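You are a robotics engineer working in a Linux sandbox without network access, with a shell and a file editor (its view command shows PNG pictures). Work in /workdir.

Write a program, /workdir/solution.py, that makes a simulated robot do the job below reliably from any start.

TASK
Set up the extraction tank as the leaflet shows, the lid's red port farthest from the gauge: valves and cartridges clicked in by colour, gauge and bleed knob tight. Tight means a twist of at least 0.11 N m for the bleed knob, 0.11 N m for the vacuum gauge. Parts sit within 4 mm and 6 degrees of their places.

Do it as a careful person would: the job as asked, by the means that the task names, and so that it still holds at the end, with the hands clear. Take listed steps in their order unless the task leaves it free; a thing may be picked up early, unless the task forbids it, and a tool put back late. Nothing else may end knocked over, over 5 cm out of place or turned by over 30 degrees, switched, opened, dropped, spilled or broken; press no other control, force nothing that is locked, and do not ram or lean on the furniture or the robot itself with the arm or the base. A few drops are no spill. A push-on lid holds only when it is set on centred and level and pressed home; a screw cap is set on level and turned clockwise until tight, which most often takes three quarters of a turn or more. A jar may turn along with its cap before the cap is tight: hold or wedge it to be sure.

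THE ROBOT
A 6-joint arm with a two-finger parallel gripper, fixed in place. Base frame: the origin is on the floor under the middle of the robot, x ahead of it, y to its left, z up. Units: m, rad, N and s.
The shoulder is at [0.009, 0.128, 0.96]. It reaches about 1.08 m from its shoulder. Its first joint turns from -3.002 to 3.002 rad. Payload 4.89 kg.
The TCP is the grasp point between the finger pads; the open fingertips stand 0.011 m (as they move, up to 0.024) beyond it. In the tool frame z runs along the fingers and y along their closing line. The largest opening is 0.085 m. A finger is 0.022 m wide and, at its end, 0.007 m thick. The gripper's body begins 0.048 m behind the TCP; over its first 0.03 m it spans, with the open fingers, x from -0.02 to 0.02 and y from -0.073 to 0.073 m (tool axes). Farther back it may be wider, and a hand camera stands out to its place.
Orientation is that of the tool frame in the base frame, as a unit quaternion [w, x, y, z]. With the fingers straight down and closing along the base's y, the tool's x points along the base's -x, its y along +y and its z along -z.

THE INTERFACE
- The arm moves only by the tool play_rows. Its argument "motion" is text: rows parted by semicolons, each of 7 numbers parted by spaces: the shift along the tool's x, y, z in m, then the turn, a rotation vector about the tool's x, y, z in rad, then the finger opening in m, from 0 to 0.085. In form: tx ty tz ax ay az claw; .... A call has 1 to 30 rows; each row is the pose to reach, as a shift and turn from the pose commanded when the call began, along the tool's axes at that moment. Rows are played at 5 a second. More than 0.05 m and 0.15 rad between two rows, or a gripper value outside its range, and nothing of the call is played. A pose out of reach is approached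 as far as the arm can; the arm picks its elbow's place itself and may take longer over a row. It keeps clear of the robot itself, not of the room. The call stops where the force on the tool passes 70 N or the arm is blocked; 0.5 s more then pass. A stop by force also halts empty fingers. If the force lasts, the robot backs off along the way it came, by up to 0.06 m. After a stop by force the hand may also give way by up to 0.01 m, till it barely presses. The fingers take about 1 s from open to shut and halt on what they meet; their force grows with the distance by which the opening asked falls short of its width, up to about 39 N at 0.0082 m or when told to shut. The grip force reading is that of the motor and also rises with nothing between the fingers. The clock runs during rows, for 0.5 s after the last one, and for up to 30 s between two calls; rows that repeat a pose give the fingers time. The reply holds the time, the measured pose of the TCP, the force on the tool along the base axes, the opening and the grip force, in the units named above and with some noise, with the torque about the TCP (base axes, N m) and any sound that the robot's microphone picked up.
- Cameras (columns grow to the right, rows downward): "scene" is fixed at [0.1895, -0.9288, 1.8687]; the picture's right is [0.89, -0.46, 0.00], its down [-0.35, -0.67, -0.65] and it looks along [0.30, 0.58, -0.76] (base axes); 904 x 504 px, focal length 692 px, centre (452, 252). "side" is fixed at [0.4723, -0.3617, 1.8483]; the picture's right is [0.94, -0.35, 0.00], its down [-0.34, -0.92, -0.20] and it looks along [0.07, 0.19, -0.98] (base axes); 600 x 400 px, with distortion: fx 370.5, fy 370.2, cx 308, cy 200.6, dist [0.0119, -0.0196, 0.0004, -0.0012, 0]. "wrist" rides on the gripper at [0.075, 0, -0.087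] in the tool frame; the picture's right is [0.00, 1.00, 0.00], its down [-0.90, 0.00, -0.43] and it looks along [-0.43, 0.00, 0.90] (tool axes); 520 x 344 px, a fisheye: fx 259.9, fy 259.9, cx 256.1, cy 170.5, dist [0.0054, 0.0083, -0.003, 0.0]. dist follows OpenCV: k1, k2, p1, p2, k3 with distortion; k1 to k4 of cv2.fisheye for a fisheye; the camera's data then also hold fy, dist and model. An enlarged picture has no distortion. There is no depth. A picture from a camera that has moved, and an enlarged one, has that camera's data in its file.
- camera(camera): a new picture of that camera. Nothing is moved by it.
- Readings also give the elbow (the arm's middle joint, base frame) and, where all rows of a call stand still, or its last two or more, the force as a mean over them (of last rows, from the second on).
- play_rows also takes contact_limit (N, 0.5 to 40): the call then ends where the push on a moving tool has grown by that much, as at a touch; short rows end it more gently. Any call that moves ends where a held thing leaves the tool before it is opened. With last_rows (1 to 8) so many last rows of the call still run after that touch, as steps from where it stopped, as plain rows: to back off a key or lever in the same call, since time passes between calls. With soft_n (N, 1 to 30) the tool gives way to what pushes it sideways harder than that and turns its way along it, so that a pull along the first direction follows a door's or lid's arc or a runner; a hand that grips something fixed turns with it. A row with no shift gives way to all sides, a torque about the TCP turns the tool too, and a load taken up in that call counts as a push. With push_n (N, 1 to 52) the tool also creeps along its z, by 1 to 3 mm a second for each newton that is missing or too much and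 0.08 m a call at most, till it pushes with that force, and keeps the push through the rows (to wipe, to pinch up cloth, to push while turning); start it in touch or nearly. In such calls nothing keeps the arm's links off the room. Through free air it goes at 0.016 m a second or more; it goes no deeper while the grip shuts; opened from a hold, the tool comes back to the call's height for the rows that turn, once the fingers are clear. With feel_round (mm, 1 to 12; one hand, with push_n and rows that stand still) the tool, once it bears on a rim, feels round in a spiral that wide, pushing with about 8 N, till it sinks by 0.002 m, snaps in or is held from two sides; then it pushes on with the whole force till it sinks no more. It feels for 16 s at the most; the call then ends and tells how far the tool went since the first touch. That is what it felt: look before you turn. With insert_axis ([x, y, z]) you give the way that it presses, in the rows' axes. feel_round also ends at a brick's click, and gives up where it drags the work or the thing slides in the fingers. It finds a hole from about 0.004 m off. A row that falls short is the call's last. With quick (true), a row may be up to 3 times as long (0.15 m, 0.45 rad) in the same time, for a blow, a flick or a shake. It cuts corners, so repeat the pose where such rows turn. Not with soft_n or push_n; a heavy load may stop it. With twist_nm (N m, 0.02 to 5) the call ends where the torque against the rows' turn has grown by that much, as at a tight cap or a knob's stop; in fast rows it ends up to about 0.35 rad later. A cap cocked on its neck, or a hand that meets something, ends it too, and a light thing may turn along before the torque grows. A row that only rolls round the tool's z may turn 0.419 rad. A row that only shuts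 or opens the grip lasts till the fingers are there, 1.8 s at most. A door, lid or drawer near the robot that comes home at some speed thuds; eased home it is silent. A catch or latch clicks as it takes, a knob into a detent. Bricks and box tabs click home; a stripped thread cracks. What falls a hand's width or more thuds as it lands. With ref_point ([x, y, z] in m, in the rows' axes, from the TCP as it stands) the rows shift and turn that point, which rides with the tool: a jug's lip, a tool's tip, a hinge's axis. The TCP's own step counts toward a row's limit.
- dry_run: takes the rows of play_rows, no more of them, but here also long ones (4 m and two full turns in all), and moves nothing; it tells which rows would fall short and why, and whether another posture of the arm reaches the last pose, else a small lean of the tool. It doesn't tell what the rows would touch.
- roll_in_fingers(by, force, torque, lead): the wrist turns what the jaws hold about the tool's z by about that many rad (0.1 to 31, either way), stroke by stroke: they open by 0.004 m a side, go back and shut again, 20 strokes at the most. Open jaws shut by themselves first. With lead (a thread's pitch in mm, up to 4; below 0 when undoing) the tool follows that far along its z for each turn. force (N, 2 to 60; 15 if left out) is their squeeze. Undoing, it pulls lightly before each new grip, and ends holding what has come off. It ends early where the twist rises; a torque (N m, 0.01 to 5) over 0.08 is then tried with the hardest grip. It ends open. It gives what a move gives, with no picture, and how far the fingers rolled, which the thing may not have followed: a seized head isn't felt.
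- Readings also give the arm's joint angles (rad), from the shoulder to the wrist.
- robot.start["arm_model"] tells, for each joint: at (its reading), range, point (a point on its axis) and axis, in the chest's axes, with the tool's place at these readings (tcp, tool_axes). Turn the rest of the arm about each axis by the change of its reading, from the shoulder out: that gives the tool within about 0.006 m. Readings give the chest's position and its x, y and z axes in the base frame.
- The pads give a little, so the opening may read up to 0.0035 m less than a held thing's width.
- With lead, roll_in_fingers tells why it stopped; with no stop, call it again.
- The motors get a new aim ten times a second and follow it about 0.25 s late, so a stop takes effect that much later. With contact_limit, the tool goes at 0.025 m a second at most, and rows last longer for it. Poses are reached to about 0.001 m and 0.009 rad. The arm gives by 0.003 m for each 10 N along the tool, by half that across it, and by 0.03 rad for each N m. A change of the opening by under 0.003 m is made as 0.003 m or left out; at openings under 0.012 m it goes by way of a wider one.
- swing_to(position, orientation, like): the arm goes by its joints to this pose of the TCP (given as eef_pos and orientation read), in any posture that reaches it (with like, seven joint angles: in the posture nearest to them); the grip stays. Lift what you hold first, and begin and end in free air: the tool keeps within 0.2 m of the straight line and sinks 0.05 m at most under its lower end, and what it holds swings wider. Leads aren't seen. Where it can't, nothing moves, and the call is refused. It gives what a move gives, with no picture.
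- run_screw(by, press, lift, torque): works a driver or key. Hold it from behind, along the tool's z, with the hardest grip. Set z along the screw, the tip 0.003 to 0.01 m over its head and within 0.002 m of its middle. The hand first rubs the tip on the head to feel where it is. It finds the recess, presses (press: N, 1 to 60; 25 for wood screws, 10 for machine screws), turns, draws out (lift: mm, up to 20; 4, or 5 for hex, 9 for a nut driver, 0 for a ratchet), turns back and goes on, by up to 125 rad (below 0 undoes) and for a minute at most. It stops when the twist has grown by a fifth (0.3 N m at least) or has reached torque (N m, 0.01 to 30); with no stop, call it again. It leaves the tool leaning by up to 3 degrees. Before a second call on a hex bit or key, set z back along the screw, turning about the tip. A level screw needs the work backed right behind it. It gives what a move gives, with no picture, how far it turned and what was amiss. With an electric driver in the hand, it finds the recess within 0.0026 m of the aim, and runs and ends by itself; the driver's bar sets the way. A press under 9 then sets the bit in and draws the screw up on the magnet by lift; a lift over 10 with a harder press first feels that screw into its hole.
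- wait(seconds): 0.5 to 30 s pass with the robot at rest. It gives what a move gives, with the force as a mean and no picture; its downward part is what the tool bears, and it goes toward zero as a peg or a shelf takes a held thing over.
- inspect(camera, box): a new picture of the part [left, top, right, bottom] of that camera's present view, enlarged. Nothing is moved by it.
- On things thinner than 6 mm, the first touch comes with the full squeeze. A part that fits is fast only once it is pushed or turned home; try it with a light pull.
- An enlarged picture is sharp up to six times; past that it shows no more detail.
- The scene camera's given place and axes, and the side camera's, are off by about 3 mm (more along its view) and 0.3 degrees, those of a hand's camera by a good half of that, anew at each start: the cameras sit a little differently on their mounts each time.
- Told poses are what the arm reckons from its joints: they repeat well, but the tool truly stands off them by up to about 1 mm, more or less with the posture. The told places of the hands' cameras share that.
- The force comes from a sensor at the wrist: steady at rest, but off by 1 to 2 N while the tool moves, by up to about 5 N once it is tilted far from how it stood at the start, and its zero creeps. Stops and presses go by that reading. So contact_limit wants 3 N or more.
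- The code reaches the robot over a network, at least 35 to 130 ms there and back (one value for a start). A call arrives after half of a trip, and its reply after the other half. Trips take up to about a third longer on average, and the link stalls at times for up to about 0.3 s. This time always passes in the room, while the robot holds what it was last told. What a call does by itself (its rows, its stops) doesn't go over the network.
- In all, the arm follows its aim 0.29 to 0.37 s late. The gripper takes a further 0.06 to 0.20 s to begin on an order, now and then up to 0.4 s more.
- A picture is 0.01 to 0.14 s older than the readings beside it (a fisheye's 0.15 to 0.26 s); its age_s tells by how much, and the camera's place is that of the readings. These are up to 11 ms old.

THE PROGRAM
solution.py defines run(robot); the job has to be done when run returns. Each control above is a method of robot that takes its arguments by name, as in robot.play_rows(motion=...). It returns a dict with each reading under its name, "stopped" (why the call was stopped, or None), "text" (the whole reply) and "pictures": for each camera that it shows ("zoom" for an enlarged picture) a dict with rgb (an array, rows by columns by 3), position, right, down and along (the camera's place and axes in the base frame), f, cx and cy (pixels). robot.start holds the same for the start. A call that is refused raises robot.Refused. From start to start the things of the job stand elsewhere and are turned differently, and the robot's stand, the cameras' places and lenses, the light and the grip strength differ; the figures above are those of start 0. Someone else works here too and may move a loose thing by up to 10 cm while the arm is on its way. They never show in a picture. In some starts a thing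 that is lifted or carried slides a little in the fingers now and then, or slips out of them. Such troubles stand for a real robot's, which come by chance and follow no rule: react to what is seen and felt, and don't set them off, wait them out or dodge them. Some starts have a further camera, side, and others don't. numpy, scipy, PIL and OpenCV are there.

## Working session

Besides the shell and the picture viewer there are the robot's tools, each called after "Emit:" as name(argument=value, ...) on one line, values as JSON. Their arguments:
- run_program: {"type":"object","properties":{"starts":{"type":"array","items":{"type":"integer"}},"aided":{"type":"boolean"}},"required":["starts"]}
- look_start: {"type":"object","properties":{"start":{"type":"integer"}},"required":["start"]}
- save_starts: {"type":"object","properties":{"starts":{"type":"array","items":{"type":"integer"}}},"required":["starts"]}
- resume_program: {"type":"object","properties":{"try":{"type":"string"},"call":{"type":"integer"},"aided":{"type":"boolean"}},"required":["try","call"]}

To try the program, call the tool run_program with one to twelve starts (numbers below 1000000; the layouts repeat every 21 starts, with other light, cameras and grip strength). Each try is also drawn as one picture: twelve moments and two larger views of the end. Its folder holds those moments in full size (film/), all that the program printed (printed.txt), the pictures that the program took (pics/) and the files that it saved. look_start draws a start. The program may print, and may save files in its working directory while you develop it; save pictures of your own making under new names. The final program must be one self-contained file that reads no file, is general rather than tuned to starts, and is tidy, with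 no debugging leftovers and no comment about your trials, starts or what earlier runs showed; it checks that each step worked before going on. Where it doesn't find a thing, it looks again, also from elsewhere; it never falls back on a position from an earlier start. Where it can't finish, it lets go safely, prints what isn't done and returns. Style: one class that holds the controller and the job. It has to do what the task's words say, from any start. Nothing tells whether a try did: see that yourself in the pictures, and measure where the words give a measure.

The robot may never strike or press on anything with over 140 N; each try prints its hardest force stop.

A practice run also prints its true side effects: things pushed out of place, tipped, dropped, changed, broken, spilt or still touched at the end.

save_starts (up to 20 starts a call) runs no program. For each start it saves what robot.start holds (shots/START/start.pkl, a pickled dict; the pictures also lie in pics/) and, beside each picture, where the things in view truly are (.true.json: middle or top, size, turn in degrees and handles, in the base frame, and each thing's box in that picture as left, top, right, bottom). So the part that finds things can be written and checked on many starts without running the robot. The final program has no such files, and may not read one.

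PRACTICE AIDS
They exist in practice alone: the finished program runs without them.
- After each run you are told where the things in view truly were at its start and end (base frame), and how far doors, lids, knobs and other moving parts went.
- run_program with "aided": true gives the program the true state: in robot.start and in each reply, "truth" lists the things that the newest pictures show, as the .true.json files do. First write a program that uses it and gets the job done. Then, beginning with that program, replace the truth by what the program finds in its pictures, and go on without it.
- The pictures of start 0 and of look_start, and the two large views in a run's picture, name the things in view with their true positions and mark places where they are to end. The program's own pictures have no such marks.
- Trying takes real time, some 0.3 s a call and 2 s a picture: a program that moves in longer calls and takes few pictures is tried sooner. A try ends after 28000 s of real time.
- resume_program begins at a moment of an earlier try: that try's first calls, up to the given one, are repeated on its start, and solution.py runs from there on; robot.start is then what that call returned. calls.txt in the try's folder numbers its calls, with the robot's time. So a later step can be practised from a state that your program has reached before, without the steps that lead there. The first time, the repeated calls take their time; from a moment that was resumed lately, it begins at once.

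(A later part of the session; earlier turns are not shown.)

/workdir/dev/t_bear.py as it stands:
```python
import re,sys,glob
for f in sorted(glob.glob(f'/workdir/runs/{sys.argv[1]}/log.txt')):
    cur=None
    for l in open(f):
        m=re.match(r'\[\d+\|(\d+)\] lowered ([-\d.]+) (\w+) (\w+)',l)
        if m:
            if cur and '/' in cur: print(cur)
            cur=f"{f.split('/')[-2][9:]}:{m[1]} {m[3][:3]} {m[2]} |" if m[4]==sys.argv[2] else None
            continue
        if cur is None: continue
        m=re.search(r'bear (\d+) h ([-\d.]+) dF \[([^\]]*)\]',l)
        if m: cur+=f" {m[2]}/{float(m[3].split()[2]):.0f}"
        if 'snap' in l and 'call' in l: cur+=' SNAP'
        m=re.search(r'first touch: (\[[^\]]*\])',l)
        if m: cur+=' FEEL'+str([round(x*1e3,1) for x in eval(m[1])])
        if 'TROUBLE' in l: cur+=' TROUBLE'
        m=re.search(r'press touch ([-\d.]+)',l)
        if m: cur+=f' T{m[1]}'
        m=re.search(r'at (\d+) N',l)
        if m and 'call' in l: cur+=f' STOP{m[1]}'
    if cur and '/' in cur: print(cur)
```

Emit:
run_program(starts=[7,11,13,16,17,0,35,36,23,26], aided=true)

```text
start 7: the program ran to its end; ended at 2200 s after 1258 calls; force stops 0; side effects: none; picture: runs/028_start7/film.png
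truly, at the start (base frame, m): vial holder middle [0.652, 0.395, 0.781], turned -90.0 degrees; collecting vial middle [0.621, -0.027, 0.776], turned 10.0 degrees; collecting vial middle [0.751, -0.09, 0.776], turned -94.0 degrees; collecting vial middle [0.728, -0.022, 0.776], turned 56.0 degrees; collecting vial middle [0.697, 0.035, 0.776], turned 145.0 degrees; tank lid middle [0.817, 0.4, 0.776], turned -90.0 degrees; red flow valve middle [0.727, 0.374, 0.768], turned -90.0 degrees; red cartridge middle [0.604, -0.113, 0.758], turned -121.0 degrees; yellow flow valve middle [0.727, 0.478, 0.768], turned -90.0 degrees; yellow cartridge middle [0.75, -0.231, 0.757], turned -86.0 degrees; green flow valve middle [0.703, 0.275, 0.756], turned -116.0 degrees; green cartridge middle [0.688, -0.036, 0.757], turned -149.0 degrees; blue flow valve middle [0.695, 0.422, 0.756], turned 169.0 degrees; blue cartridge middle [0.746, -0.142, 0.757], turned -137.0 degrees; bleed knob middle [0.791, -0.303, 0.753], turned -67.0 degrees; vacuum gauge middle [0.797, -0.11, 0.772], turned -90.0 degrees
truly, at the end (base frame, m): vial holder middle [0.845, 0.15, 0.789], turned -90.0 degrees; collecting vial middle [0.844, 0.222, 0.787], turned -35.0 degrees; collecting vial middle [0.845, 0.078, 0.787], turned -153.0 degrees; collecting vial middle [0.845, 0.183, 0.787], turned 27.0 degrees; collecting vial middle [0.845, 0.118, 0.787], turned 118.0 degrees; tank lid middle [0.844, 0.152, 0.842], turned -90.0 degrees; red flow valve middle [0.844, 0.224, 0.836], turned -105.0 degrees; red cartridge middle [0.844, 0.224, 0.882], turned -95.0 degrees; yellow flow valve middle [0.844, 0.184, 0.836], turned -73.0 degrees; yellow cartridge middle [0.844, 0.184, 0.882], turned -168.0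 degrees; green flow valve middle [0.844, 0.12, 0.836], turned -116.0 degrees; green cartridge middle [0.844, 0.12, 0.882], turned 155.0 degrees; blue flow valve middle [0.844, 0.08, 0.836], turned -71.0 degrees; blue cartridge middle [0.844, 0.08, 0.882], turned -72.0 degrees; bleed knob middle [0.818, 0.021, 0.801], turned -15.0 degrees; vacuum gauge middle [0.862, 0.021, 0.809], turned -128.0 degrees
The tank is set up.

start 11: the program ran to its end; ended at 2132 s after 1244 calls; force stops 0; side effects: none; picture: runs/028_start11/film.png
truly, at the start (base frame, m): vial holder middle [0.653, 0.377, 0.781], turned -97.0 degrees; collecting vial middle [0.706, -0.093, 0.776], turned 99.0 degrees; collecting vial middle [0.704, -0.05, 0.776], turned 17.0 degrees; collecting vial middle [0.64, 0.02, 0.776], turned -153.0 degrees; collecting vial middle [0.617, -0.334, 0.776], turned 50.0 degrees; tank lid middle [0.817, 0.3, 0.776], turned -90.0 degrees; red flow valve middle [0.693, 0.21, 0.756], turned 93.0 degrees; red cartridge middle [0.741, -0.215, 0.757], turned 20.0 degrees; yellow flow valve middle [0.727, 0.378, 0.768], turned -90.0 degrees; yellow cartridge middle [0.781, -0.333, 0.756], turned 18.0 degrees; green flow valve middle [0.725, 0.144, 0.756], turned 63.0 degrees; green cartridge middle [0.697, -0.142, 0.757], turned -24.0 degrees; blue flow valve middle [0.727, 0.326, 0.768], turned -90.0 degrees; blue cartridge middle [0.717, -0.264, 0.788], turned -90.0 degrees; bleed knob middle [0.797, -0.29, 0.764], turned -90.0 degrees; vacuum gauge middle [0.826, -0.223, 0.769], turned -117.0 degrees
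truly, at the end (base frame, m): vial holder middle [0.843, 0.048, 0.789], turned -90.0 degrees; collecting vial middle [0.843, -0.025, 0.787], turned 54.0 degrees; collecting vial middle [0.844, 0.08, 0.787], turned -5.0 degrees; collecting vial middle [0.843, 0.016, 0.787], turned 120.0 degrees; collecting vial middle [0.844, 0.12, 0.787], turned 35.0 degrees; tank lid middle [0.842, 0.05, 0.842], turned -90.0 degrees; red flow valve middle [0.842, 0.122, 0.836], turned 129.0 degrees; red cartridge middle [0.843, 0.122, 0.882], turned 153.0 degrees; yellow flow valve middle [0.842, 0.082, 0.836], turned -150.0 degrees; yellow cartridge middle [0.842, 0.082, 0.882], turned -169.0 degrees; green flow valve middle [0.842, 0.018, 0.836], turned 36.0 degrees; green cartridge middle [0.842, 0.018, 0.882], turned 48.0 degrees; blue flow valve middle [0.841, -0.022, 0.836], turned -120.0 degrees; blue cartridge middle [0.841, -0.022, 0.882], turned -60.0 degrees; bleed knob middle [0.816, -0.081, 0.801], turned -101.0 degrees; vacuum gauge middle [0.86, -0.081, 0.809], turned -153.0 degrees
The tank is set up.

start 13: the program ran to its end; ended at 1956 s after 1155 calls; force stops 1, the hardest at 70 N; side effects: none; picture: runs/028_start13/film.png
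truly, at the start (base frame, m): vial holder middle [0.639, 0.11, 0.781], turned -84.0 degrees; collecting vial middle [0.652, -0.174, 0.776], turned 26.0 degrees; collecting vial middle [0.728, -0.178, 0.776], turned 128.0 degrees; collecting vial middle [0.622, -0.251, 0.776], turned 81.0 degrees; collecting vial middle [0.698, -0.268, 0.776], turned -178.0 degrees; tank lid middle [0.817, 0.15, 0.776], turned -90.0 degrees; red flow valve middle [0.727, 0.124, 0.768], turned -90.0 degrees; red cartridge middle [0.717, -0.362, 0.788], turned -90.0 degrees; yellow flow valve middle [0.727, 0.228, 0.768], turned -90.0 degrees; yellow cartridge middle [0.754, -0.482, 0.757], turned -175.0 degrees; green flow valve middle [0.706, 0.012, 0.756], turned 29.0 degrees; green cartridge middle [0.683, -0.319, 0.757], turned 92.0 degrees; blue flow valve middle [0.727, 0.176, 0.768], turned -90.0 degrees; blue cartridge middle [0.741, -0.402, 0.757], turned 87.0 degrees; bleed knob middle [0.821, -0.528, 0.753], turned -5.0 degrees; vacuum gauge middle [0.786, -0.338, 0.769], turned 127.0 degrees
truly, at the end (base frame, m): vial holder middle [0.842, -0.104, 0.789], turned -89.0 degrees; collecting vial middle [0.841, -0.072, 0.787], turned 12.0 degrees; collecting vial middle [0.843, -0.136, 0.787], turned 115.0 degrees; collecting vial middle [0.841, -0.033, 0.787], turned 36.0 degrees; collecting vial middle [0.844, -0.176, 0.787], turned 139.0 degrees; tank lid middle [0.842, -0.104, 0.842], turned -91.0 degrees; red flow valve middle [0.843, -0.032, 0.836], turned -106.0 degrees; red cartridge middle [0.843, -0.032, 0.882], turned -42.0 degrees; yellow flow valve middle [0.842, -0.072, 0.836], turned -158.0 degrees; yellow cartridge middle [0.842, -0.072, 0.882],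 turned -169.0 degrees; green flow valve middle [0.842, -0.136, 0.836], turned -69.0 degrees; green cartridge middle [0.842, -0.136, 0.882], turned -169.0 degrees; blue flow valve middle [0.841, -0.176, 0.836], turned -151.0 degrees; blue cartridge middle [0.841, -0.176, 0.882], turned -170.0 degrees; bleed knob middle [0.815, -0.233, 0.801], turned 0.0 degrees; vacuum gauge middle [0.859, -0.233, 0.809], turned 113.0 degrees
The tank is set up.

start 16: the program ran to its end; ended at 1987 s after 1101 calls; force stops 0; side effects: none; picture: runs/028_start16/film.png
truly, at the start (base frame, m): vial holder middle [0.652, 0.295, 0.781], turned -90.0 degrees; collecting vial middle [0.614, -0.161, 0.776], turned -99.0 degrees; collecting vial middle [0.754, -0.091, 0.776], turned -65.0 degrees; collecting vial middle [0.688, -0.09, 0.776], turned 11.0 degrees; collecting vial middle [0.635, -0.04, 0.776], turned 50.0 degrees; tank lid middle [0.817, 0.3, 0.776], turned -90.0 degrees; red flow valve middle [0.705, 0.28, 0.756], turned -34.0 degrees; red cartridge middle [0.751, -0.228, 0.757], turned 161.0 degrees; yellow flow valve middle [0.727, 0.378, 0.768], turned -90.0 degrees; yellow cartridge middle [0.727, -0.395, 0.749], turned -102.0 degrees; green flow valve middle [0.766, 0.15, 0.756], turned -55.0 degrees; green cartridge middle [0.769, -0.151, 0.757], turned 95.0 degrees; blue flow valve middle [0.751, 0.344, 0.757], turned 7.0 degrees; blue cartridge middle [0.717, -0.264, 0.788], turned -90.0 degrees; bleed knob middle [0.819, -0.376, 0.753], turned -113.0 degrees; vacuum gauge middle [0.797, -0.21, 0.772], turned -90.0 degrees
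truly, at the end (base frame, m): vial holder middle [0.847, 0.051, 0.789], turned -90.0 degrees; collecting vial middle [0.847, -0.022, 0.787], turned -130.0 degrees; collecting vial middle [0.847, 0.124, 0.787], turned -124.0 degrees; collecting vial middle [0.847, 0.083, 0.787], turned -19.0 degrees; collecting vial middle [0.847, 0.019, 0.787], turned 20.0 degrees; tank lid middle [0.849, 0.052, 0.842], turned -91.0 degrees; red flow valve middle [0.85, 0.124, 0.836], turned 138.0 degrees; red cartridge middle [0.85, 0.124, 0.882], turned 175.0 degrees; yellow flow valve middle [0.849, 0.084, 0.836], turned -152.0 degrees; yellow cartridge middle [0.85, 0.084, 0.882], turned -170.0 degrees; green flow valve middle [0.848, 0.02, 0.836], turned -119.0 degrees; green cartridge middle [0.848, 0.02, 0.882], turned 121.0 degrees; blue flow valve middle [0.847, -0.02, 0.836], turned -143.0 degrees; blue cartridge middle [0.847, -0.02, 0.882], turned -65.0 degrees; bleed knob middle [0.82, -0.079, 0.801], turned -113.0 degrees; vacuum gauge middle [0.864, -0.08, 0.809], turned -126.0 degrees
The tank is set up.

start 17: the program ran to its end; ended at 2051 s after 1193 calls; force stops 0; side effects: none; picture: runs/028_start17/film.png
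truly, at the start (base frame, m): vial holder middle [0.682, -0.067, 0.781], turned 160.0 degrees; collecting vial middle [0.646, -0.154, 0.776], turned 77.0 degrees; collecting vial middle [0.789, -0.297, 0.776], turned -120.0 degrees; collecting vial middle [0.723, -0.237, 0.776], turned -62.0 degrees; collecting vial middle [0.892, -0.42, 0.776], turned 106.0 degrees; tank lid middle [0.817, 0.15, 0.776], turned -90.0 degrees; red flow valve middle [0.718, 0.038, 0.756], turned -40.0 degrees; red cartridge middle [0.751, -0.35, 0.757], turned -24.0 degrees; yellow flow valve middle [0.723, 0.254, 0.756], turned 111.0 degrees; yellow cartridge middle [0.719, -0.51, 0.754], turned -155.0 degrees; green flow valve middle [0.651, 0.021, 0.757], turned -14.0 degrees; green cartridge middle [0.694, -0.318, 0.757], turned -2.0 degrees; blue flow valve middle [0.75, 0.153, 0.756], turned 10.0 degrees; blue cartridge middle [0.684, -0.41, 0.757], turned -18.0 degrees; bleed knob middle [0.816, -0.491, 0.761], turned 64.0 degrees; vacuum gauge middle [0.843, -0.375, 0.769], turned -88.0 degrees
truly, at the end (base frame, m): vial holder middle [0.843, -0.1, 0.789], turned 90.0 degrees; collecting vial middle [0.844, -0.028, 0.787], turned 30.0 degrees; collecting vial middle [0.843, -0.172, 0.787], turned -166.0 degrees; collecting vial middle [0.844, -0.068, 0.787], turned -78.0 degrees; collecting vial middle [0.843, -0.132, 0.787], turned 75.0 degrees; tank lid middle [0.844, -0.097, 0.842], turned -90.0 degrees; red flow valve middle [0.844, -0.025, 0.836], turned -41.0 degrees; red cartridge middle [0.844, -0.025, 0.882], turned -168.0 degrees; yellow flow valve middle [0.844, -0.066, 0.836], turned 71.0 degrees; yellow cartridge middle [0.846, -0.066, 0.882], turned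 -168.0 degrees; green flow valve middle [0.844, -0.129, 0.836], turned -113.0 degrees; green cartridge middle [0.844, -0.129, 0.882], turned 169.0 degrees; blue flow valve middle [0.844, -0.169, 0.836], turned 132.0 degrees; blue cartridge middle [0.844, -0.169, 0.882], turned 145.0 degrees; bleed knob middle [0.817, -0.229, 0.801], turned 66.0 degrees; vacuum gauge middle [0.861, -0.229, 0.809], turned -111.0 degrees
The tank is set up.

start 0: the program ran to its end; ended at 1928 s after 1143 calls; force stops 0; side effects: none; picture: runs/028_start0/film.png
truly, at the start (base frame, m): vial holder middle [0.582, 0.186, 0.781], turned -97.0 degrees; collecting vial middle [0.724, -0.32, 0.776], turned 90.0 degrees; collecting vial middle [0.616, -0.221, 0.776], turned 28.0 degrees; collecting vial middle [0.687, -0.315, 0.776], turned -139.0 degrees; collecting vial middle [0.565, -0.505, 0.776], turned 5.0 degrees; tank lid middle [0.767, 0.1, 0.776], turned -90.0 degrees; red flow valve middle [0.648, 0.058, 0.756], turned -120.0 degrees; red cartridge middle [0.701, -0.423, 0.757], turned 72.0 degrees; yellow flow valve middle [0.706, 0.165, 0.756], turned 77.0 degrees; yellow cartridge middle [0.69, -0.544, 0.757], turned -172.0 degrees; green flow valve middle [0.634, -0.006, 0.756], turned 4.0 degrees; green cartridge middle [0.717, -0.357, 0.757], turned 105.0 degrees; blue flow valve middle [0.677, 0.126, 0.768], turned -90.0 degrees; blue cartridge middle [0.667, -0.464, 0.788], turned -90.0 degrees; bleed knob middle [0.742, -0.586, 0.753], turned 162.0 degrees; vacuum gauge middle [0.774, -0.428, 0.769], turned -36.0 degrees
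truly, at the end (base frame, m): vial holder middle [0.794, -0.149, 0.789], turned -91.0 degrees; collecting vial middle [0.794, -0.118, 0.787], turned 75.0 degrees; collecting vial middle [0.793, -0.181, 0.787], turned 14.0 degrees; collecting vial middle [0.793, -0.222, 0.787], turned -169.0 degrees; collecting vial middle [0.795, -0.078, 0.787], turned -12.0 degrees; tank lid middle [0.795, -0.15, 0.842], turned -90.0 degrees; red flow valve middle [0.796, -0.078, 0.836], turned 113.0 degrees; red cartridge middle [0.796, -0.078, 0.882], turned -169.0 degrees; yellow flow valve middle [0.796, -0.118, 0.836], turned -49.0 degrees; yellow cartridge middle [0.796, -0.118, 0.882], turned 153.0 degrees; green flow valve middle [0.795, -0.182, 0.836], turned -53.0 degrees; green cartridge middle [0.795, -0.182, 0.882], turned 153.0 degrees; blue flow valve middle [0.795, -0.222, 0.836], turned -120.0 degrees; blue cartridge middle [0.795, -0.222, 0.882], turned -89.0 degrees; bleed knob middle [0.768, -0.279, 0.801], turned 166.0 degrees; vacuum gauge middle [0.812, -0.279, 0.809], turned -46.0 degrees
The tank is set up.

start 35: the program ran to its end; ended at 2417 s after 1413 calls; force stops 0; side effects: none; picture: runs/028_start35/film.png
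truly, at the start (base frame, m): vial holder middle [0.769, -0.143, 0.781], turned -131.0 degrees; collecting vial middle [0.61, -0.475, 0.776], turned 6.0 degrees; collecting vial middle [0.641, -0.26, 0.776], turned 63.0 degrees; collecting vial middle [0.419, -0.555, 0.776], turned 75.0 degrees; collecting vial middle [0.617, -0.334, 0.776], turned 53.0 degrees; tank lid middle [1.06, -0.198, 0.771], turned -143.0 degrees; red flow valve middle [0.862, -0.12, 0.756], turned 179.0 degrees; red cartridge middle [0.557, -0.493, 0.757], turned 141.0 degrees; yellow flow valve middle [0.979, -0.093, 0.756], turned -12.0 degrees; yellow cartridge middle [0.428, -0.611, 0.75], turned 153.0 degrees; green flow valve middle [0.826, -0.252, 0.756], turned -79.0 degrees; green cartridge middle [0.567, -0.386, 0.757], turned 139.0 degrees; blue flow valve middle [0.921, -0.107, 0.768], turned -135.0 degrees; blue cartridge middle [0.499, -0.473, 0.757], turned 111.0 degrees; bleed knob middle [0.535, -0.592, 0.764], turned -135.0 degrees; vacuum gauge middle [0.592, -0.535, 0.772], turned -135.0 degrees
truly, at the end (base frame, m): vial holder middle [0.807, -0.386, 0.789], turned -133.0 degrees; collecting vial middle [0.757, -0.439, 0.787], turned 83.0 degrees; collecting vial middle [0.856, -0.334, 0.787], turned 109.0 degrees; collecting vial middle [0.785, -0.409, 0.787], turned 150.0 degrees; collecting vial middle [0.829, -0.363, 0.787], turned 102.0 degrees; tank lid middle [0.806, -0.386, 0.842], turned -134.0 degrees; red flow valve middle [0.856, -0.334, 0.836], turned 125.0 degrees; red cartridge middle [0.856, -0.334, 0.882], turned 128.0 degrees; yellow flow valve middle [0.828, -0.363, 0.836], turned 13.0 degrees; yellow cartridge middle [0.828, -0.363, 0.882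], turned 164.0 degrees; green flow valve middle [0.784, -0.409, 0.836], turned -132.0 degrees; green cartridge middle [0.784, -0.409, 0.882], turned 118.0 degrees; blue flow valve middle [0.756, -0.438, 0.836], turned -164.0 degrees; blue cartridge middle [0.756, -0.438, 0.882], turned -122.0 degrees; bleed knob middle [0.698, -0.46, 0.801], turned -166.0 degrees; vacuum gauge middle [0.729, -0.491, 0.809], turned 173.0 degrees
The tank is set up.

start 36: the program ran to its end; ended at 2185 s after 1240 calls; force stops 0; side effects: none; picture: runs/028_start36/film.png
truly, at the start (base frame, m): vial holder middle [0.652, 0.295, 0.781], turned -90.0 degrees; collecting vial middle [0.766, -0.252, 0.776], turned -95.0 degrees; collecting vial middle [0.708, -0.039, 0.776], turned -72.0 degrees; collecting vial middle [0.75, -0.038, 0.776], turned 179.0 degrees; collecting vial middle [0.63, -0.389, 0.75], turned 3.0 degrees; tank lid middle [0.817, 0.3, 0.776], turned -90.0 degrees; red flow valve middle [0.727, 0.274, 0.768], turned -90.0 degrees; red cartridge middle [0.71, -0.127, 0.757], turned 149.0 degrees; yellow flow valve middle [0.759, 0.382, 0.756], turned 133.0 degrees; yellow cartridge middle [0.76, -0.29, 0.757], turned 48.0 degrees; green flow valve middle [0.704, 0.155, 0.756], turned 109.0 degrees; green cartridge middle [0.764, -0.085, 0.757], turned 100.0 degrees; blue flow valve middle [0.727, 0.326, 0.768], turned -90.0 degrees; blue cartridge middle [0.683, -0.231, 0.757], turned 77.0 degrees; bleed knob middle [0.805, -0.333, 0.761], turned 119.0 degrees; vacuum gauge middle [0.802, -0.179, 0.769], turned -97.0 degrees
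truly, at the end (base frame, m): vial holder middle [0.842, 0.049, 0.789], turned -91.0 degrees; collecting vial middle [0.843, 0.08, 0.787], turned -110.0 degrees; collecting vial middle [0.843, 0.121, 0.787], turned -120.0 degrees; collecting vial middle [0.843, 0.017, 0.787], turned 150.0 degrees; collecting vial middle [0.842, -0.024, 0.787], turned 7.0 degrees; tank lid middle [0.842, 0.052, 0.842], turned -90.0 degrees; red flow valve middle [0.842, 0.124, 0.836], turned -105.0 degrees; red cartridge middle [0.842, 0.124, 0.882], turned 140.0 degrees; yellow flow valve middle [0.842, 0.084, 0.836], turned 96.0 degrees; yellow cartridge middle [0.843, 0.084, 0.882], turned 138.0 degrees; green flow valve middle [0.842, 0.02, 0.836], turned -159.0 degrees; green cartridge middle [0.842, 0.02, 0.882], turned 152.0 degrees; blue flow valve middle [0.841, -0.02, 0.836], turned -121.0 degrees; blue cartridge middle [0.841, -0.02, 0.882], turned -87.0 degrees; bleed knob middle [0.814, -0.079, 0.801], turned 108.0 degrees; vacuum gauge middle [0.858, -0.08, 0.809], turned -130.0 degrees
The tank is set up.

start 23: the program ran to its end; ended at 1841 s after 1073 calls; force stops 0; side effects: none; picture: runs/028_start23/film.png
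truly, at the start (base frame, m): vial holder middle [0.602, 0.195, 0.781], turned -90.0 degrees; collecting vial middle [0.646, -0.232, 0.776], turned 125.0 degrees; collecting vial middle [0.799, -0.352, 0.776], turned -108.0 degrees; collecting vial middle [0.71, -0.226, 0.776], turned -146.0 degrees; collecting vial middle [0.847, -0.324, 0.776], turned 126.0 degrees; tank lid middle [0.767, 0.2, 0.776], turned -90.0 degrees; red flow valve middle [0.677, 0.174, 0.768], turned -90.0 degrees; red cartridge middle [0.667, -0.312, 0.788], turned -90.0 degrees; yellow flow valve middle [0.677, 0.278, 0.768], turned -90.0 degrees; yellow cartridge middle [0.695, -0.4, 0.757], turned -109.0 degrees; green flow valve middle [0.675, 0.089, 0.756], turned 158.0 degrees; green cartridge middle [0.624, -0.165, 0.757], turned -109.0 degrees; blue flow valve middle [0.677, 0.226, 0.768], turned -90.0 degrees; blue cartridge middle [0.632, -0.375, 0.757], turned 90.0 degrees; bleed knob middle [0.747, -0.39, 0.764], turned -90.0 degrees; vacuum gauge middle [0.747, -0.31, 0.772], turned -90.0 degrees
truly, at the end (base frame, m): vial holder middle [0.793, -0.049, 0.789], turned -89.0 degrees; collecting vial middle [0.795, -0.121, 0.787], turned 81.0 degrees; collecting vial middle [0.793, -0.017, 0.787], turned -122.0 degrees; collecting vial middle [0.794, -0.081, 0.787], turned -160.0 degrees; collecting vial middle [0.792, 0.024, 0.787], turned 82.0 degrees; tank lid middle [0.793, -0.049, 0.842], turned -90.0 degrees; red flow valve middle [0.793, 0.023, 0.836], turned -105.0 degrees; red cartridge middle [0.793, 0.023, 0.882], turned -45.0 degrees; yellow flow valve middle [0.793, -0.017, 0.836], turned -156.0 degrees; yellow cartridge middle [0.793, -0.017, 0.882],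 turned -170.0 degrees; green flow valve middle [0.793, -0.081, 0.836], turned -83.0 degrees; green cartridge middle [0.793, -0.081, 0.882], turned -168.0 degrees; blue flow valve middle [0.793, -0.121, 0.836], turned -120.0 degrees; blue cartridge middle [0.793, -0.121, 0.882], turned -170.0 degrees; bleed knob middle [0.767, -0.179, 0.801], turned -119.0 degrees; vacuum gauge middle [0.811, -0.179, 0.809], turned -112.0 degrees
The tank is set up.

start 26: the program ran to its end; ended at 1906 s after 1126 calls; force stops 0; side effects: none; picture: runs/028_start26/film.png
truly, at the start (base frame, m): vial holder middle [0.652, 0.295, 0.781], turned -90.0 degrees; collecting vial middle [0.647, 0.038, 0.776], turned 30.0 degrees; collecting vial middle [0.644, -0.099, 0.776], turned 166.0 degrees; collecting vial middle [0.633, -0.008, 0.776], turned -25.0 degrees; collecting vial middle [0.86, -0.251, 0.776], turned 152.0 degrees; tank lid middle [0.817, 0.3, 0.776], turned -90.0 degrees; red flow valve middle [0.717, 0.191, 0.756], turned -21.0 degrees; red cartridge middle [0.615, -0.22, 0.757], turned -91.0 degrees; yellow flow valve middle [0.703, 0.375, 0.756], turned 93.0 degrees; yellow cartridge middle [0.744, -0.383, 0.749], turned -72.0 degrees; green flow valve middle [0.666, 0.168, 0.756], turned -11.0 degrees; green cartridge middle [0.777, -0.144, 0.757], turned 92.0 degrees; blue flow valve middle [0.727, 0.326, 0.768], turned -90.0 degrees; blue cartridge middle [0.686, -0.28, 0.757], turned 86.0 degrees; bleed knob middle [0.823, -0.326, 0.761], turned 43.0 degrees; vacuum gauge middle [0.797, -0.21, 0.772], turned -90.0 degrees
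truly, at the end (base frame, m): vial holder middle [0.842, 0.05, 0.789], turned -91.0 degrees; collecting vial middle [0.842, 0.083, 0.787], turned 0.0 degrees; collecting vial middle [0.841, -0.021, 0.787], turned 135.0 degrees; collecting vial middle [0.842, 0.019, 0.787], turned -55.0 degrees; collecting vial middle [0.842, 0.122, 0.787], turned 107.0 degrees; tank lid middle [0.841, 0.051, 0.842], turned -91.0 degrees; red flow valve middle [0.842, 0.123, 0.836], turned -128.0 degrees; red cartridge middle [0.842, 0.123, 0.882], turned 179.0 degrees; yellow flow valve middle [0.842, 0.083, 0.836], turned 52.0 degrees; yellow cartridge middle [0.842, 0.083, 0.882], turned -154.0 degrees; green flow valve middle [0.841, 0.019, 0.836], turned -52.0 degrees; green cartridge middle [0.841, 0.019, 0.882], turned 150.0 degrees; blue flow valve middle [0.841, -0.021, 0.836], turned -120.0 degrees; blue cartridge middle [0.841, -0.021, 0.882], turned 138.0 degrees; bleed knob middle [0.815, -0.08, 0.801], turned 35.0 degrees; vacuum gauge middle [0.859, -0.08, 0.809], turned -114.0 degrees
The tank is set up.
```

```bash
cd /workdir && for r in runs/028_*; do echo "== $r snaps $(grep -c 'call.*snap' $r/log.txt) restages $(grep -c restage $r/log.txt) surveys $(grep -c '\] survey' $r/log.txt)"; grep -E "TROUBLE|LID OFF" $r/log.txt | cut -c1-90; grep -E "call.*(thud|crack|blocked|passed|fell)" $r/log.txt | cut -c1-160; grep twists $r/log.txt | sed -E 's/.*twists //; s/ tcp.*//' | tail -4 | cut -c1-130; done
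```

```text
== runs/028_start0 snaps 8 restages 4 surveys 1
[0.09 0.1  0.1  0.1  0.12 0.12 0.12 0.13 0.15 0.15 0.17] h -1.6 n 26 bleed knob
[0.1  0.09 0.11 0.12] h -1.0 n 21 vacuum gauge
[0.12 0.13 0.15 0.16 0.15] h -1.2 n 22 vacuum gauge
== runs/028_start11 snaps 8 restages 4 surveys 2
[678|290] TROUBLE the vial holder did not go into its place  tcp [840.7  48.7 907.3] w 16.
[0.05 0.09 0.11 0.12 0.13 0.13 0.13 0.15 0.17] h -1.0 n 26 bleed knob
[0.09 0.1  0.11 0.12] h -0.7 n 21 vacuum gauge
[0.12 0.13 0.13 0.14 0.16 0.16] h -0.9 n 22 vacuum gauge
== runs/028_start13 snaps 8 restages 4 surveys 1
    call 698 play_rows: heard: snap / stopped in row 2: the force on the tool passed its limit at 70 N (the readings are from after the stop); the commanded pos
[0.06 0.08 0.08 0.07 0.11 0.12 0.12 0.13 0.15 0.15 0.18] h -1.3 n 26 bleed knob
[0.09 0.1  0.11 0.12] h -0.5 n 21 vacuum gauge
[0.12 0.12 0.13 0.14 0.16 0.16] h -0.8 n 22 vacuum gauge
== runs/028_start16 snaps 8 restages 3 surveys 1
[0.12 0.13 0.15 0.15 0.15] h -1.0 n 26 bleed knob
[0.08 0.1  0.1  0.14 0.14 0.12 0.15 0.15 0.16] h -0.4 n 22 vacuum gauge
== runs/028_start17 snaps 8 restages 6 surveys 1
[0.08 0.08 0.11 0.11 0.09 0.13 0.13 0.13 0.13 0.13 0.15 0.16 0.18] h -0.9 n 26 bleed knob
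[0.1  0.11 0.12 0.12 0.12] h -0.3 n 21 vacuum gauge
[0.12 0.13 0.14 0.15 0.15 0.16] h -0.5 n 22 vacuum gauge
== runs/028_start23 snaps 8 restages 2 surveys 1
[0.09 0.11 0.14 0.12 0.14 0.14 0.16 0.17] h -1.9 n 26 bleed knob
[0.09 0.11 0.12 0.12] h 0.7 n 21 vacuum gauge
[0.12 0.14 0.14 0.14 0.16 0.17] h 0.5 n 22 vacuum gauge
== runs/028_start26 snaps 8 restages 4 surveys 1
[0.1  0.11 0.12 0.13 0.13 0.14 0.15 0.16] h -0.9 n 26 bleed knob
[0.1  0.11 0.11 0.12] h -0.9 n 21 vacuum gauge
[0.12 0.11 0.14 0.12 0.16 0.16 0.16] h -1.1 n 22 vacuum gauge
== runs/028_start35 snaps 8 restages 8 surveys 2
[1042|515] TROUBLE the lid does not sit in its place  tcp [ 780.7 -459.5  957.3] w 26.0 F 
[1106|553] TROUBLE the lid did not go into its place  tcp [ 813.  -390.3  868.7] w 15.6 F 
[1474|801] TROUBLE the yellow valve is no longer where it was  tcp [ 708.3 -260.7  806.5] 
[0.11 0.12 0.12 0.12 0.13 0.15 0.15 0.17] h -0.5 n 26 bleed knob
[0.08 0.1  0.1  0.1 ] h -1.2 n 21 vacuum gauge
[0.1  0.13 0.12 0.12 0.14 0.15 0.16 0.17] h -1.5 n 22 vacuum gauge
== runs/028_start36 snaps 8 restages 7 surveys 1
[0.11 0.12 0.13 0.14 0.14 0.16] h -0.6 n 26 bleed knob
[0.05 0.07 0.1  0.1  0.1  0.12 0.11] h -0.4 n 21 vacuum gauge
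[0.11 0.13 0.13 0.14 0.14 0.15 0.16] h -0.6 n 22 vacuum gauge
== runs/028_start7 snaps 8 restages 6 surveys 3
[131|67] TROUBLE the bleed knob is no longer where it was  tcp [ 780.  -294.3  797.3] w 39
[1541|828] TROUBLE the arm stopped in row 22: the held thing left the tool; the commanded 
[0.08 0.1  0.1  0.11 0.1  0.12 0.14 0.15 0.16 0.16] h -1.6 n 26 bleed knob
[0.03 0.1  0.11] h -0.9 n 21 vacuum gauge
[0.11 0.13 0.14 0.13 0.15 0.14 0.16] h -1.1 n 22 vacuum gauge
```

```bash
cd /workdir && python3 dev/t_bear.py '028_start1[37]' cartridge | cut -c1-220; python3 dev/t_bear.py '028_*' valve | grep -Ev "SNAP" | cut -c1-200; grep -h "confirm.*cartridge" runs/028_*/log.txt | sed -E 's/.*confirm //; s/ at \[[^]]*\]//; s/moved.*\|//' | sort -k6 -n | awk '{print}' | cut -c1-100 | head -50
```

```text
13:809 red 7.1 | 7.0/4 6.4/5 6.0/6 5.8/8 5.4/11 3.9/12 3.5/16 3.2/20 SNAP -1.2/17 T-1.1
13:901 yel 7.6 | 7.6/3 7.0/6 7.0/6 6.7/7 6.3/9 6.2/13 5.6/15 4.6/17 4.0/22 3.5/26 SNAP -0.8/22 T-1.1
13:1005 blu 7.8 | 7.4/2 7.1/4 6.9/6 6.7/7 6.1/9 5.9/13 5.6/15 4.5/17 3.9/22 3.3/25 3.0/28 SNAP -1.6/25 T-1.1
13:1110 gre 7.4 | 7.4/4 7.0/5 6.9/6 6.6/7 6.5/9 4.9/11 4.6/14 4.0/18 SNAP -0.3/15 T-1.0
17:911 blu 7.6 | 7.9/2 7.5/5 7.5/6 6.9/8 6.6/9 6.3/12 4.8/14 4.7/17 4.0/22 3.5/25 SNAP -0.7/23 T-1.0
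17:1009 gre 4.9 | 5.1/3 5.1/5 5.1/7 4.8/8 4.6/10 4.3/12 3.1/15 SNAP -0.8/11 T-1.0
17:1076 red 7.1 | 7.1/4 7.1/6 7.1/6 6.5/6 6.1/8 5.7/12 4.6/13 4.3/15 3.6/19 SNAP -1.0/18 T-1.1
17:1149 yel 5.1 | 5.1/-0 5.1/4 4.9/5 4.9/7 4.0/9 3.6/12 SNAP -0.6/9 T-0.8
blue cartridge tilt 1.1 q 0.60  err [-1.7  0.2  0.5] tilt 0 (90)
green cartridge tilt 0.7 q 0.68  err [-0.9  0.2  0.4] tilt 0 (89)
yellow cartridge tilt 0.8 q 0.68  err [-1.2  0.3  0.4] tilt 0 (88)
blue cartridge tilt 0.7 q 0.71  err [ 0.2 -1.1  0.6] tilt 0 (99)
blue cartridge tilt 1.1 q 0.71  err [0.4 0.4 1.9] tilt 0 (90)
green cartridge tilt 1.1 q 0.73  err [0.5 0.3 1.9] tilt 0 (89)
yellow cartridge tilt 1.0 q 0.73  err [-0.2  0.3  1.8] tilt 0 (88)
blue cartridge tilt 1.0 q 0.74  err [-0.8 -0.9  0.6] tilt 0 (96)
green cartridge tilt 0.6 q 0.74  err [-0.3 -1.1  0.3] tilt 0 (98)
blue cartridge tilt 1.0 q 0.75  err [-0.4 -0.9  1.6] tilt 0 (90)
green cartridge tilt 0.5 q 0.75  err [-0.6 -1.2  1.4] tilt 0 (89)
green cartridge tilt 0.6 q 0.75  err [-0.4  1.4  0.7] tilt 0 (95)
green cartridge tilt 1.0 q 0.75  err [-0.2  0.9  0.5] tilt 0 (83)
red cartridge tilt 0.7 q 0.75  err [0.9 0.1 0.6] tilt 0 (87)
blue cartridge tilt 1.1 q 0.76  err [-0.6  1.   0.8] tilt 0 (84)
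red cartridge tilt 0.6 q 0.76  err [ 0.3 -0.8  0.4] tilt 0 (96)
blue cartridge tilt 0.6 q 0.77  err [0.6 0.5 1.4] tilt 0 (87)
blue cartridge tilt 1.1 q 0.77  err [-0.2 -0.2  1.9] tilt 0 (96)
red cartridge tilt 0.8 q 0.77  err [-0.9  0.1  0.6] tilt 0 (87)
blue cartridge tilt 0.6 q 0.78  err [ 0.5  1.4 -0. ] tilt 0 (96)
green cartridge tilt 0.7 q 0.78  err [-0.4  0.7  2.1] tilt 0 (86)
red cartridge tilt 0.7 q 0.78  err [ 0.7  0.8 -0. ] tilt 0 (81)
yellow cartridge tilt 1.1 q 0.78  err [-0.2  0.8  0.6] tilt 1 (94)
blue cartridge tilt 0.7 q 0.79  err [-0.3 -0.7  1.9] tilt 0 (116)
green cartridge tilt 0.7 q 0.79  err [-0.2 -1.2  1.7] tilt 0 (115)
yellow cartridge tilt 0.3 q 0.79  err [-1.1  0.8  2.4] tilt 1 (85)
yellow cartridge tilt 0.6 q 0.79  err [-1.5  0.3  2.6] tilt 2 (94)
green cartridge tilt 1.0 q 0.80  err [-0.3 -0.2  2.1] tilt 0 (95)
red cartridge tilt 0.4 q 0.80  err [-0.8 -1.2 -0.1] tilt 0 (93)
red cartridge tilt 0.6 q 0.80  err [-0.7 -1.1  1.1] tilt 0 (87)
red cartridge tilt 0.9 q 0.80  err [ 0.1 -1.3  2.3] tilt 0 (113)
yellow cartridge tilt 0.2 q 0.80  err [-0.2 -0.7  0.2] tilt 1 (97)
yellow cartridge tilt 1.4 q 0.80  err [-0.3  0.5  0.6] tilt 1 (82)
green cartridge tilt 0.9 q 0.81  err [-1.3 -1.   0.4] tilt 0 (95)
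yellow cartridge tilt 0.8 q 0.81  err [-0.4 -1.   1.6] tilt 0 (88)
red cartridge tilt 0.5 q 0.82  err [-0.   1.3 -0.3] tilt 0 (93)
yellow cartridge tilt 0.7 q 0.82  err [-1.1 -1.1  0.7] tilt 0 (94)
yellow cartridge tilt 1.0 q 0.82  err [ 0.3 -1.2  2. ] tilt 0 (114)
red cartridge tilt 0.7 q 0.83  err [-0.3  0.7  1.8] tilt 0 (84)
red cartridge tilt 0.6 q 0.84  err [ 0.6 -0.7  1.2] tilt 0 (93)
```

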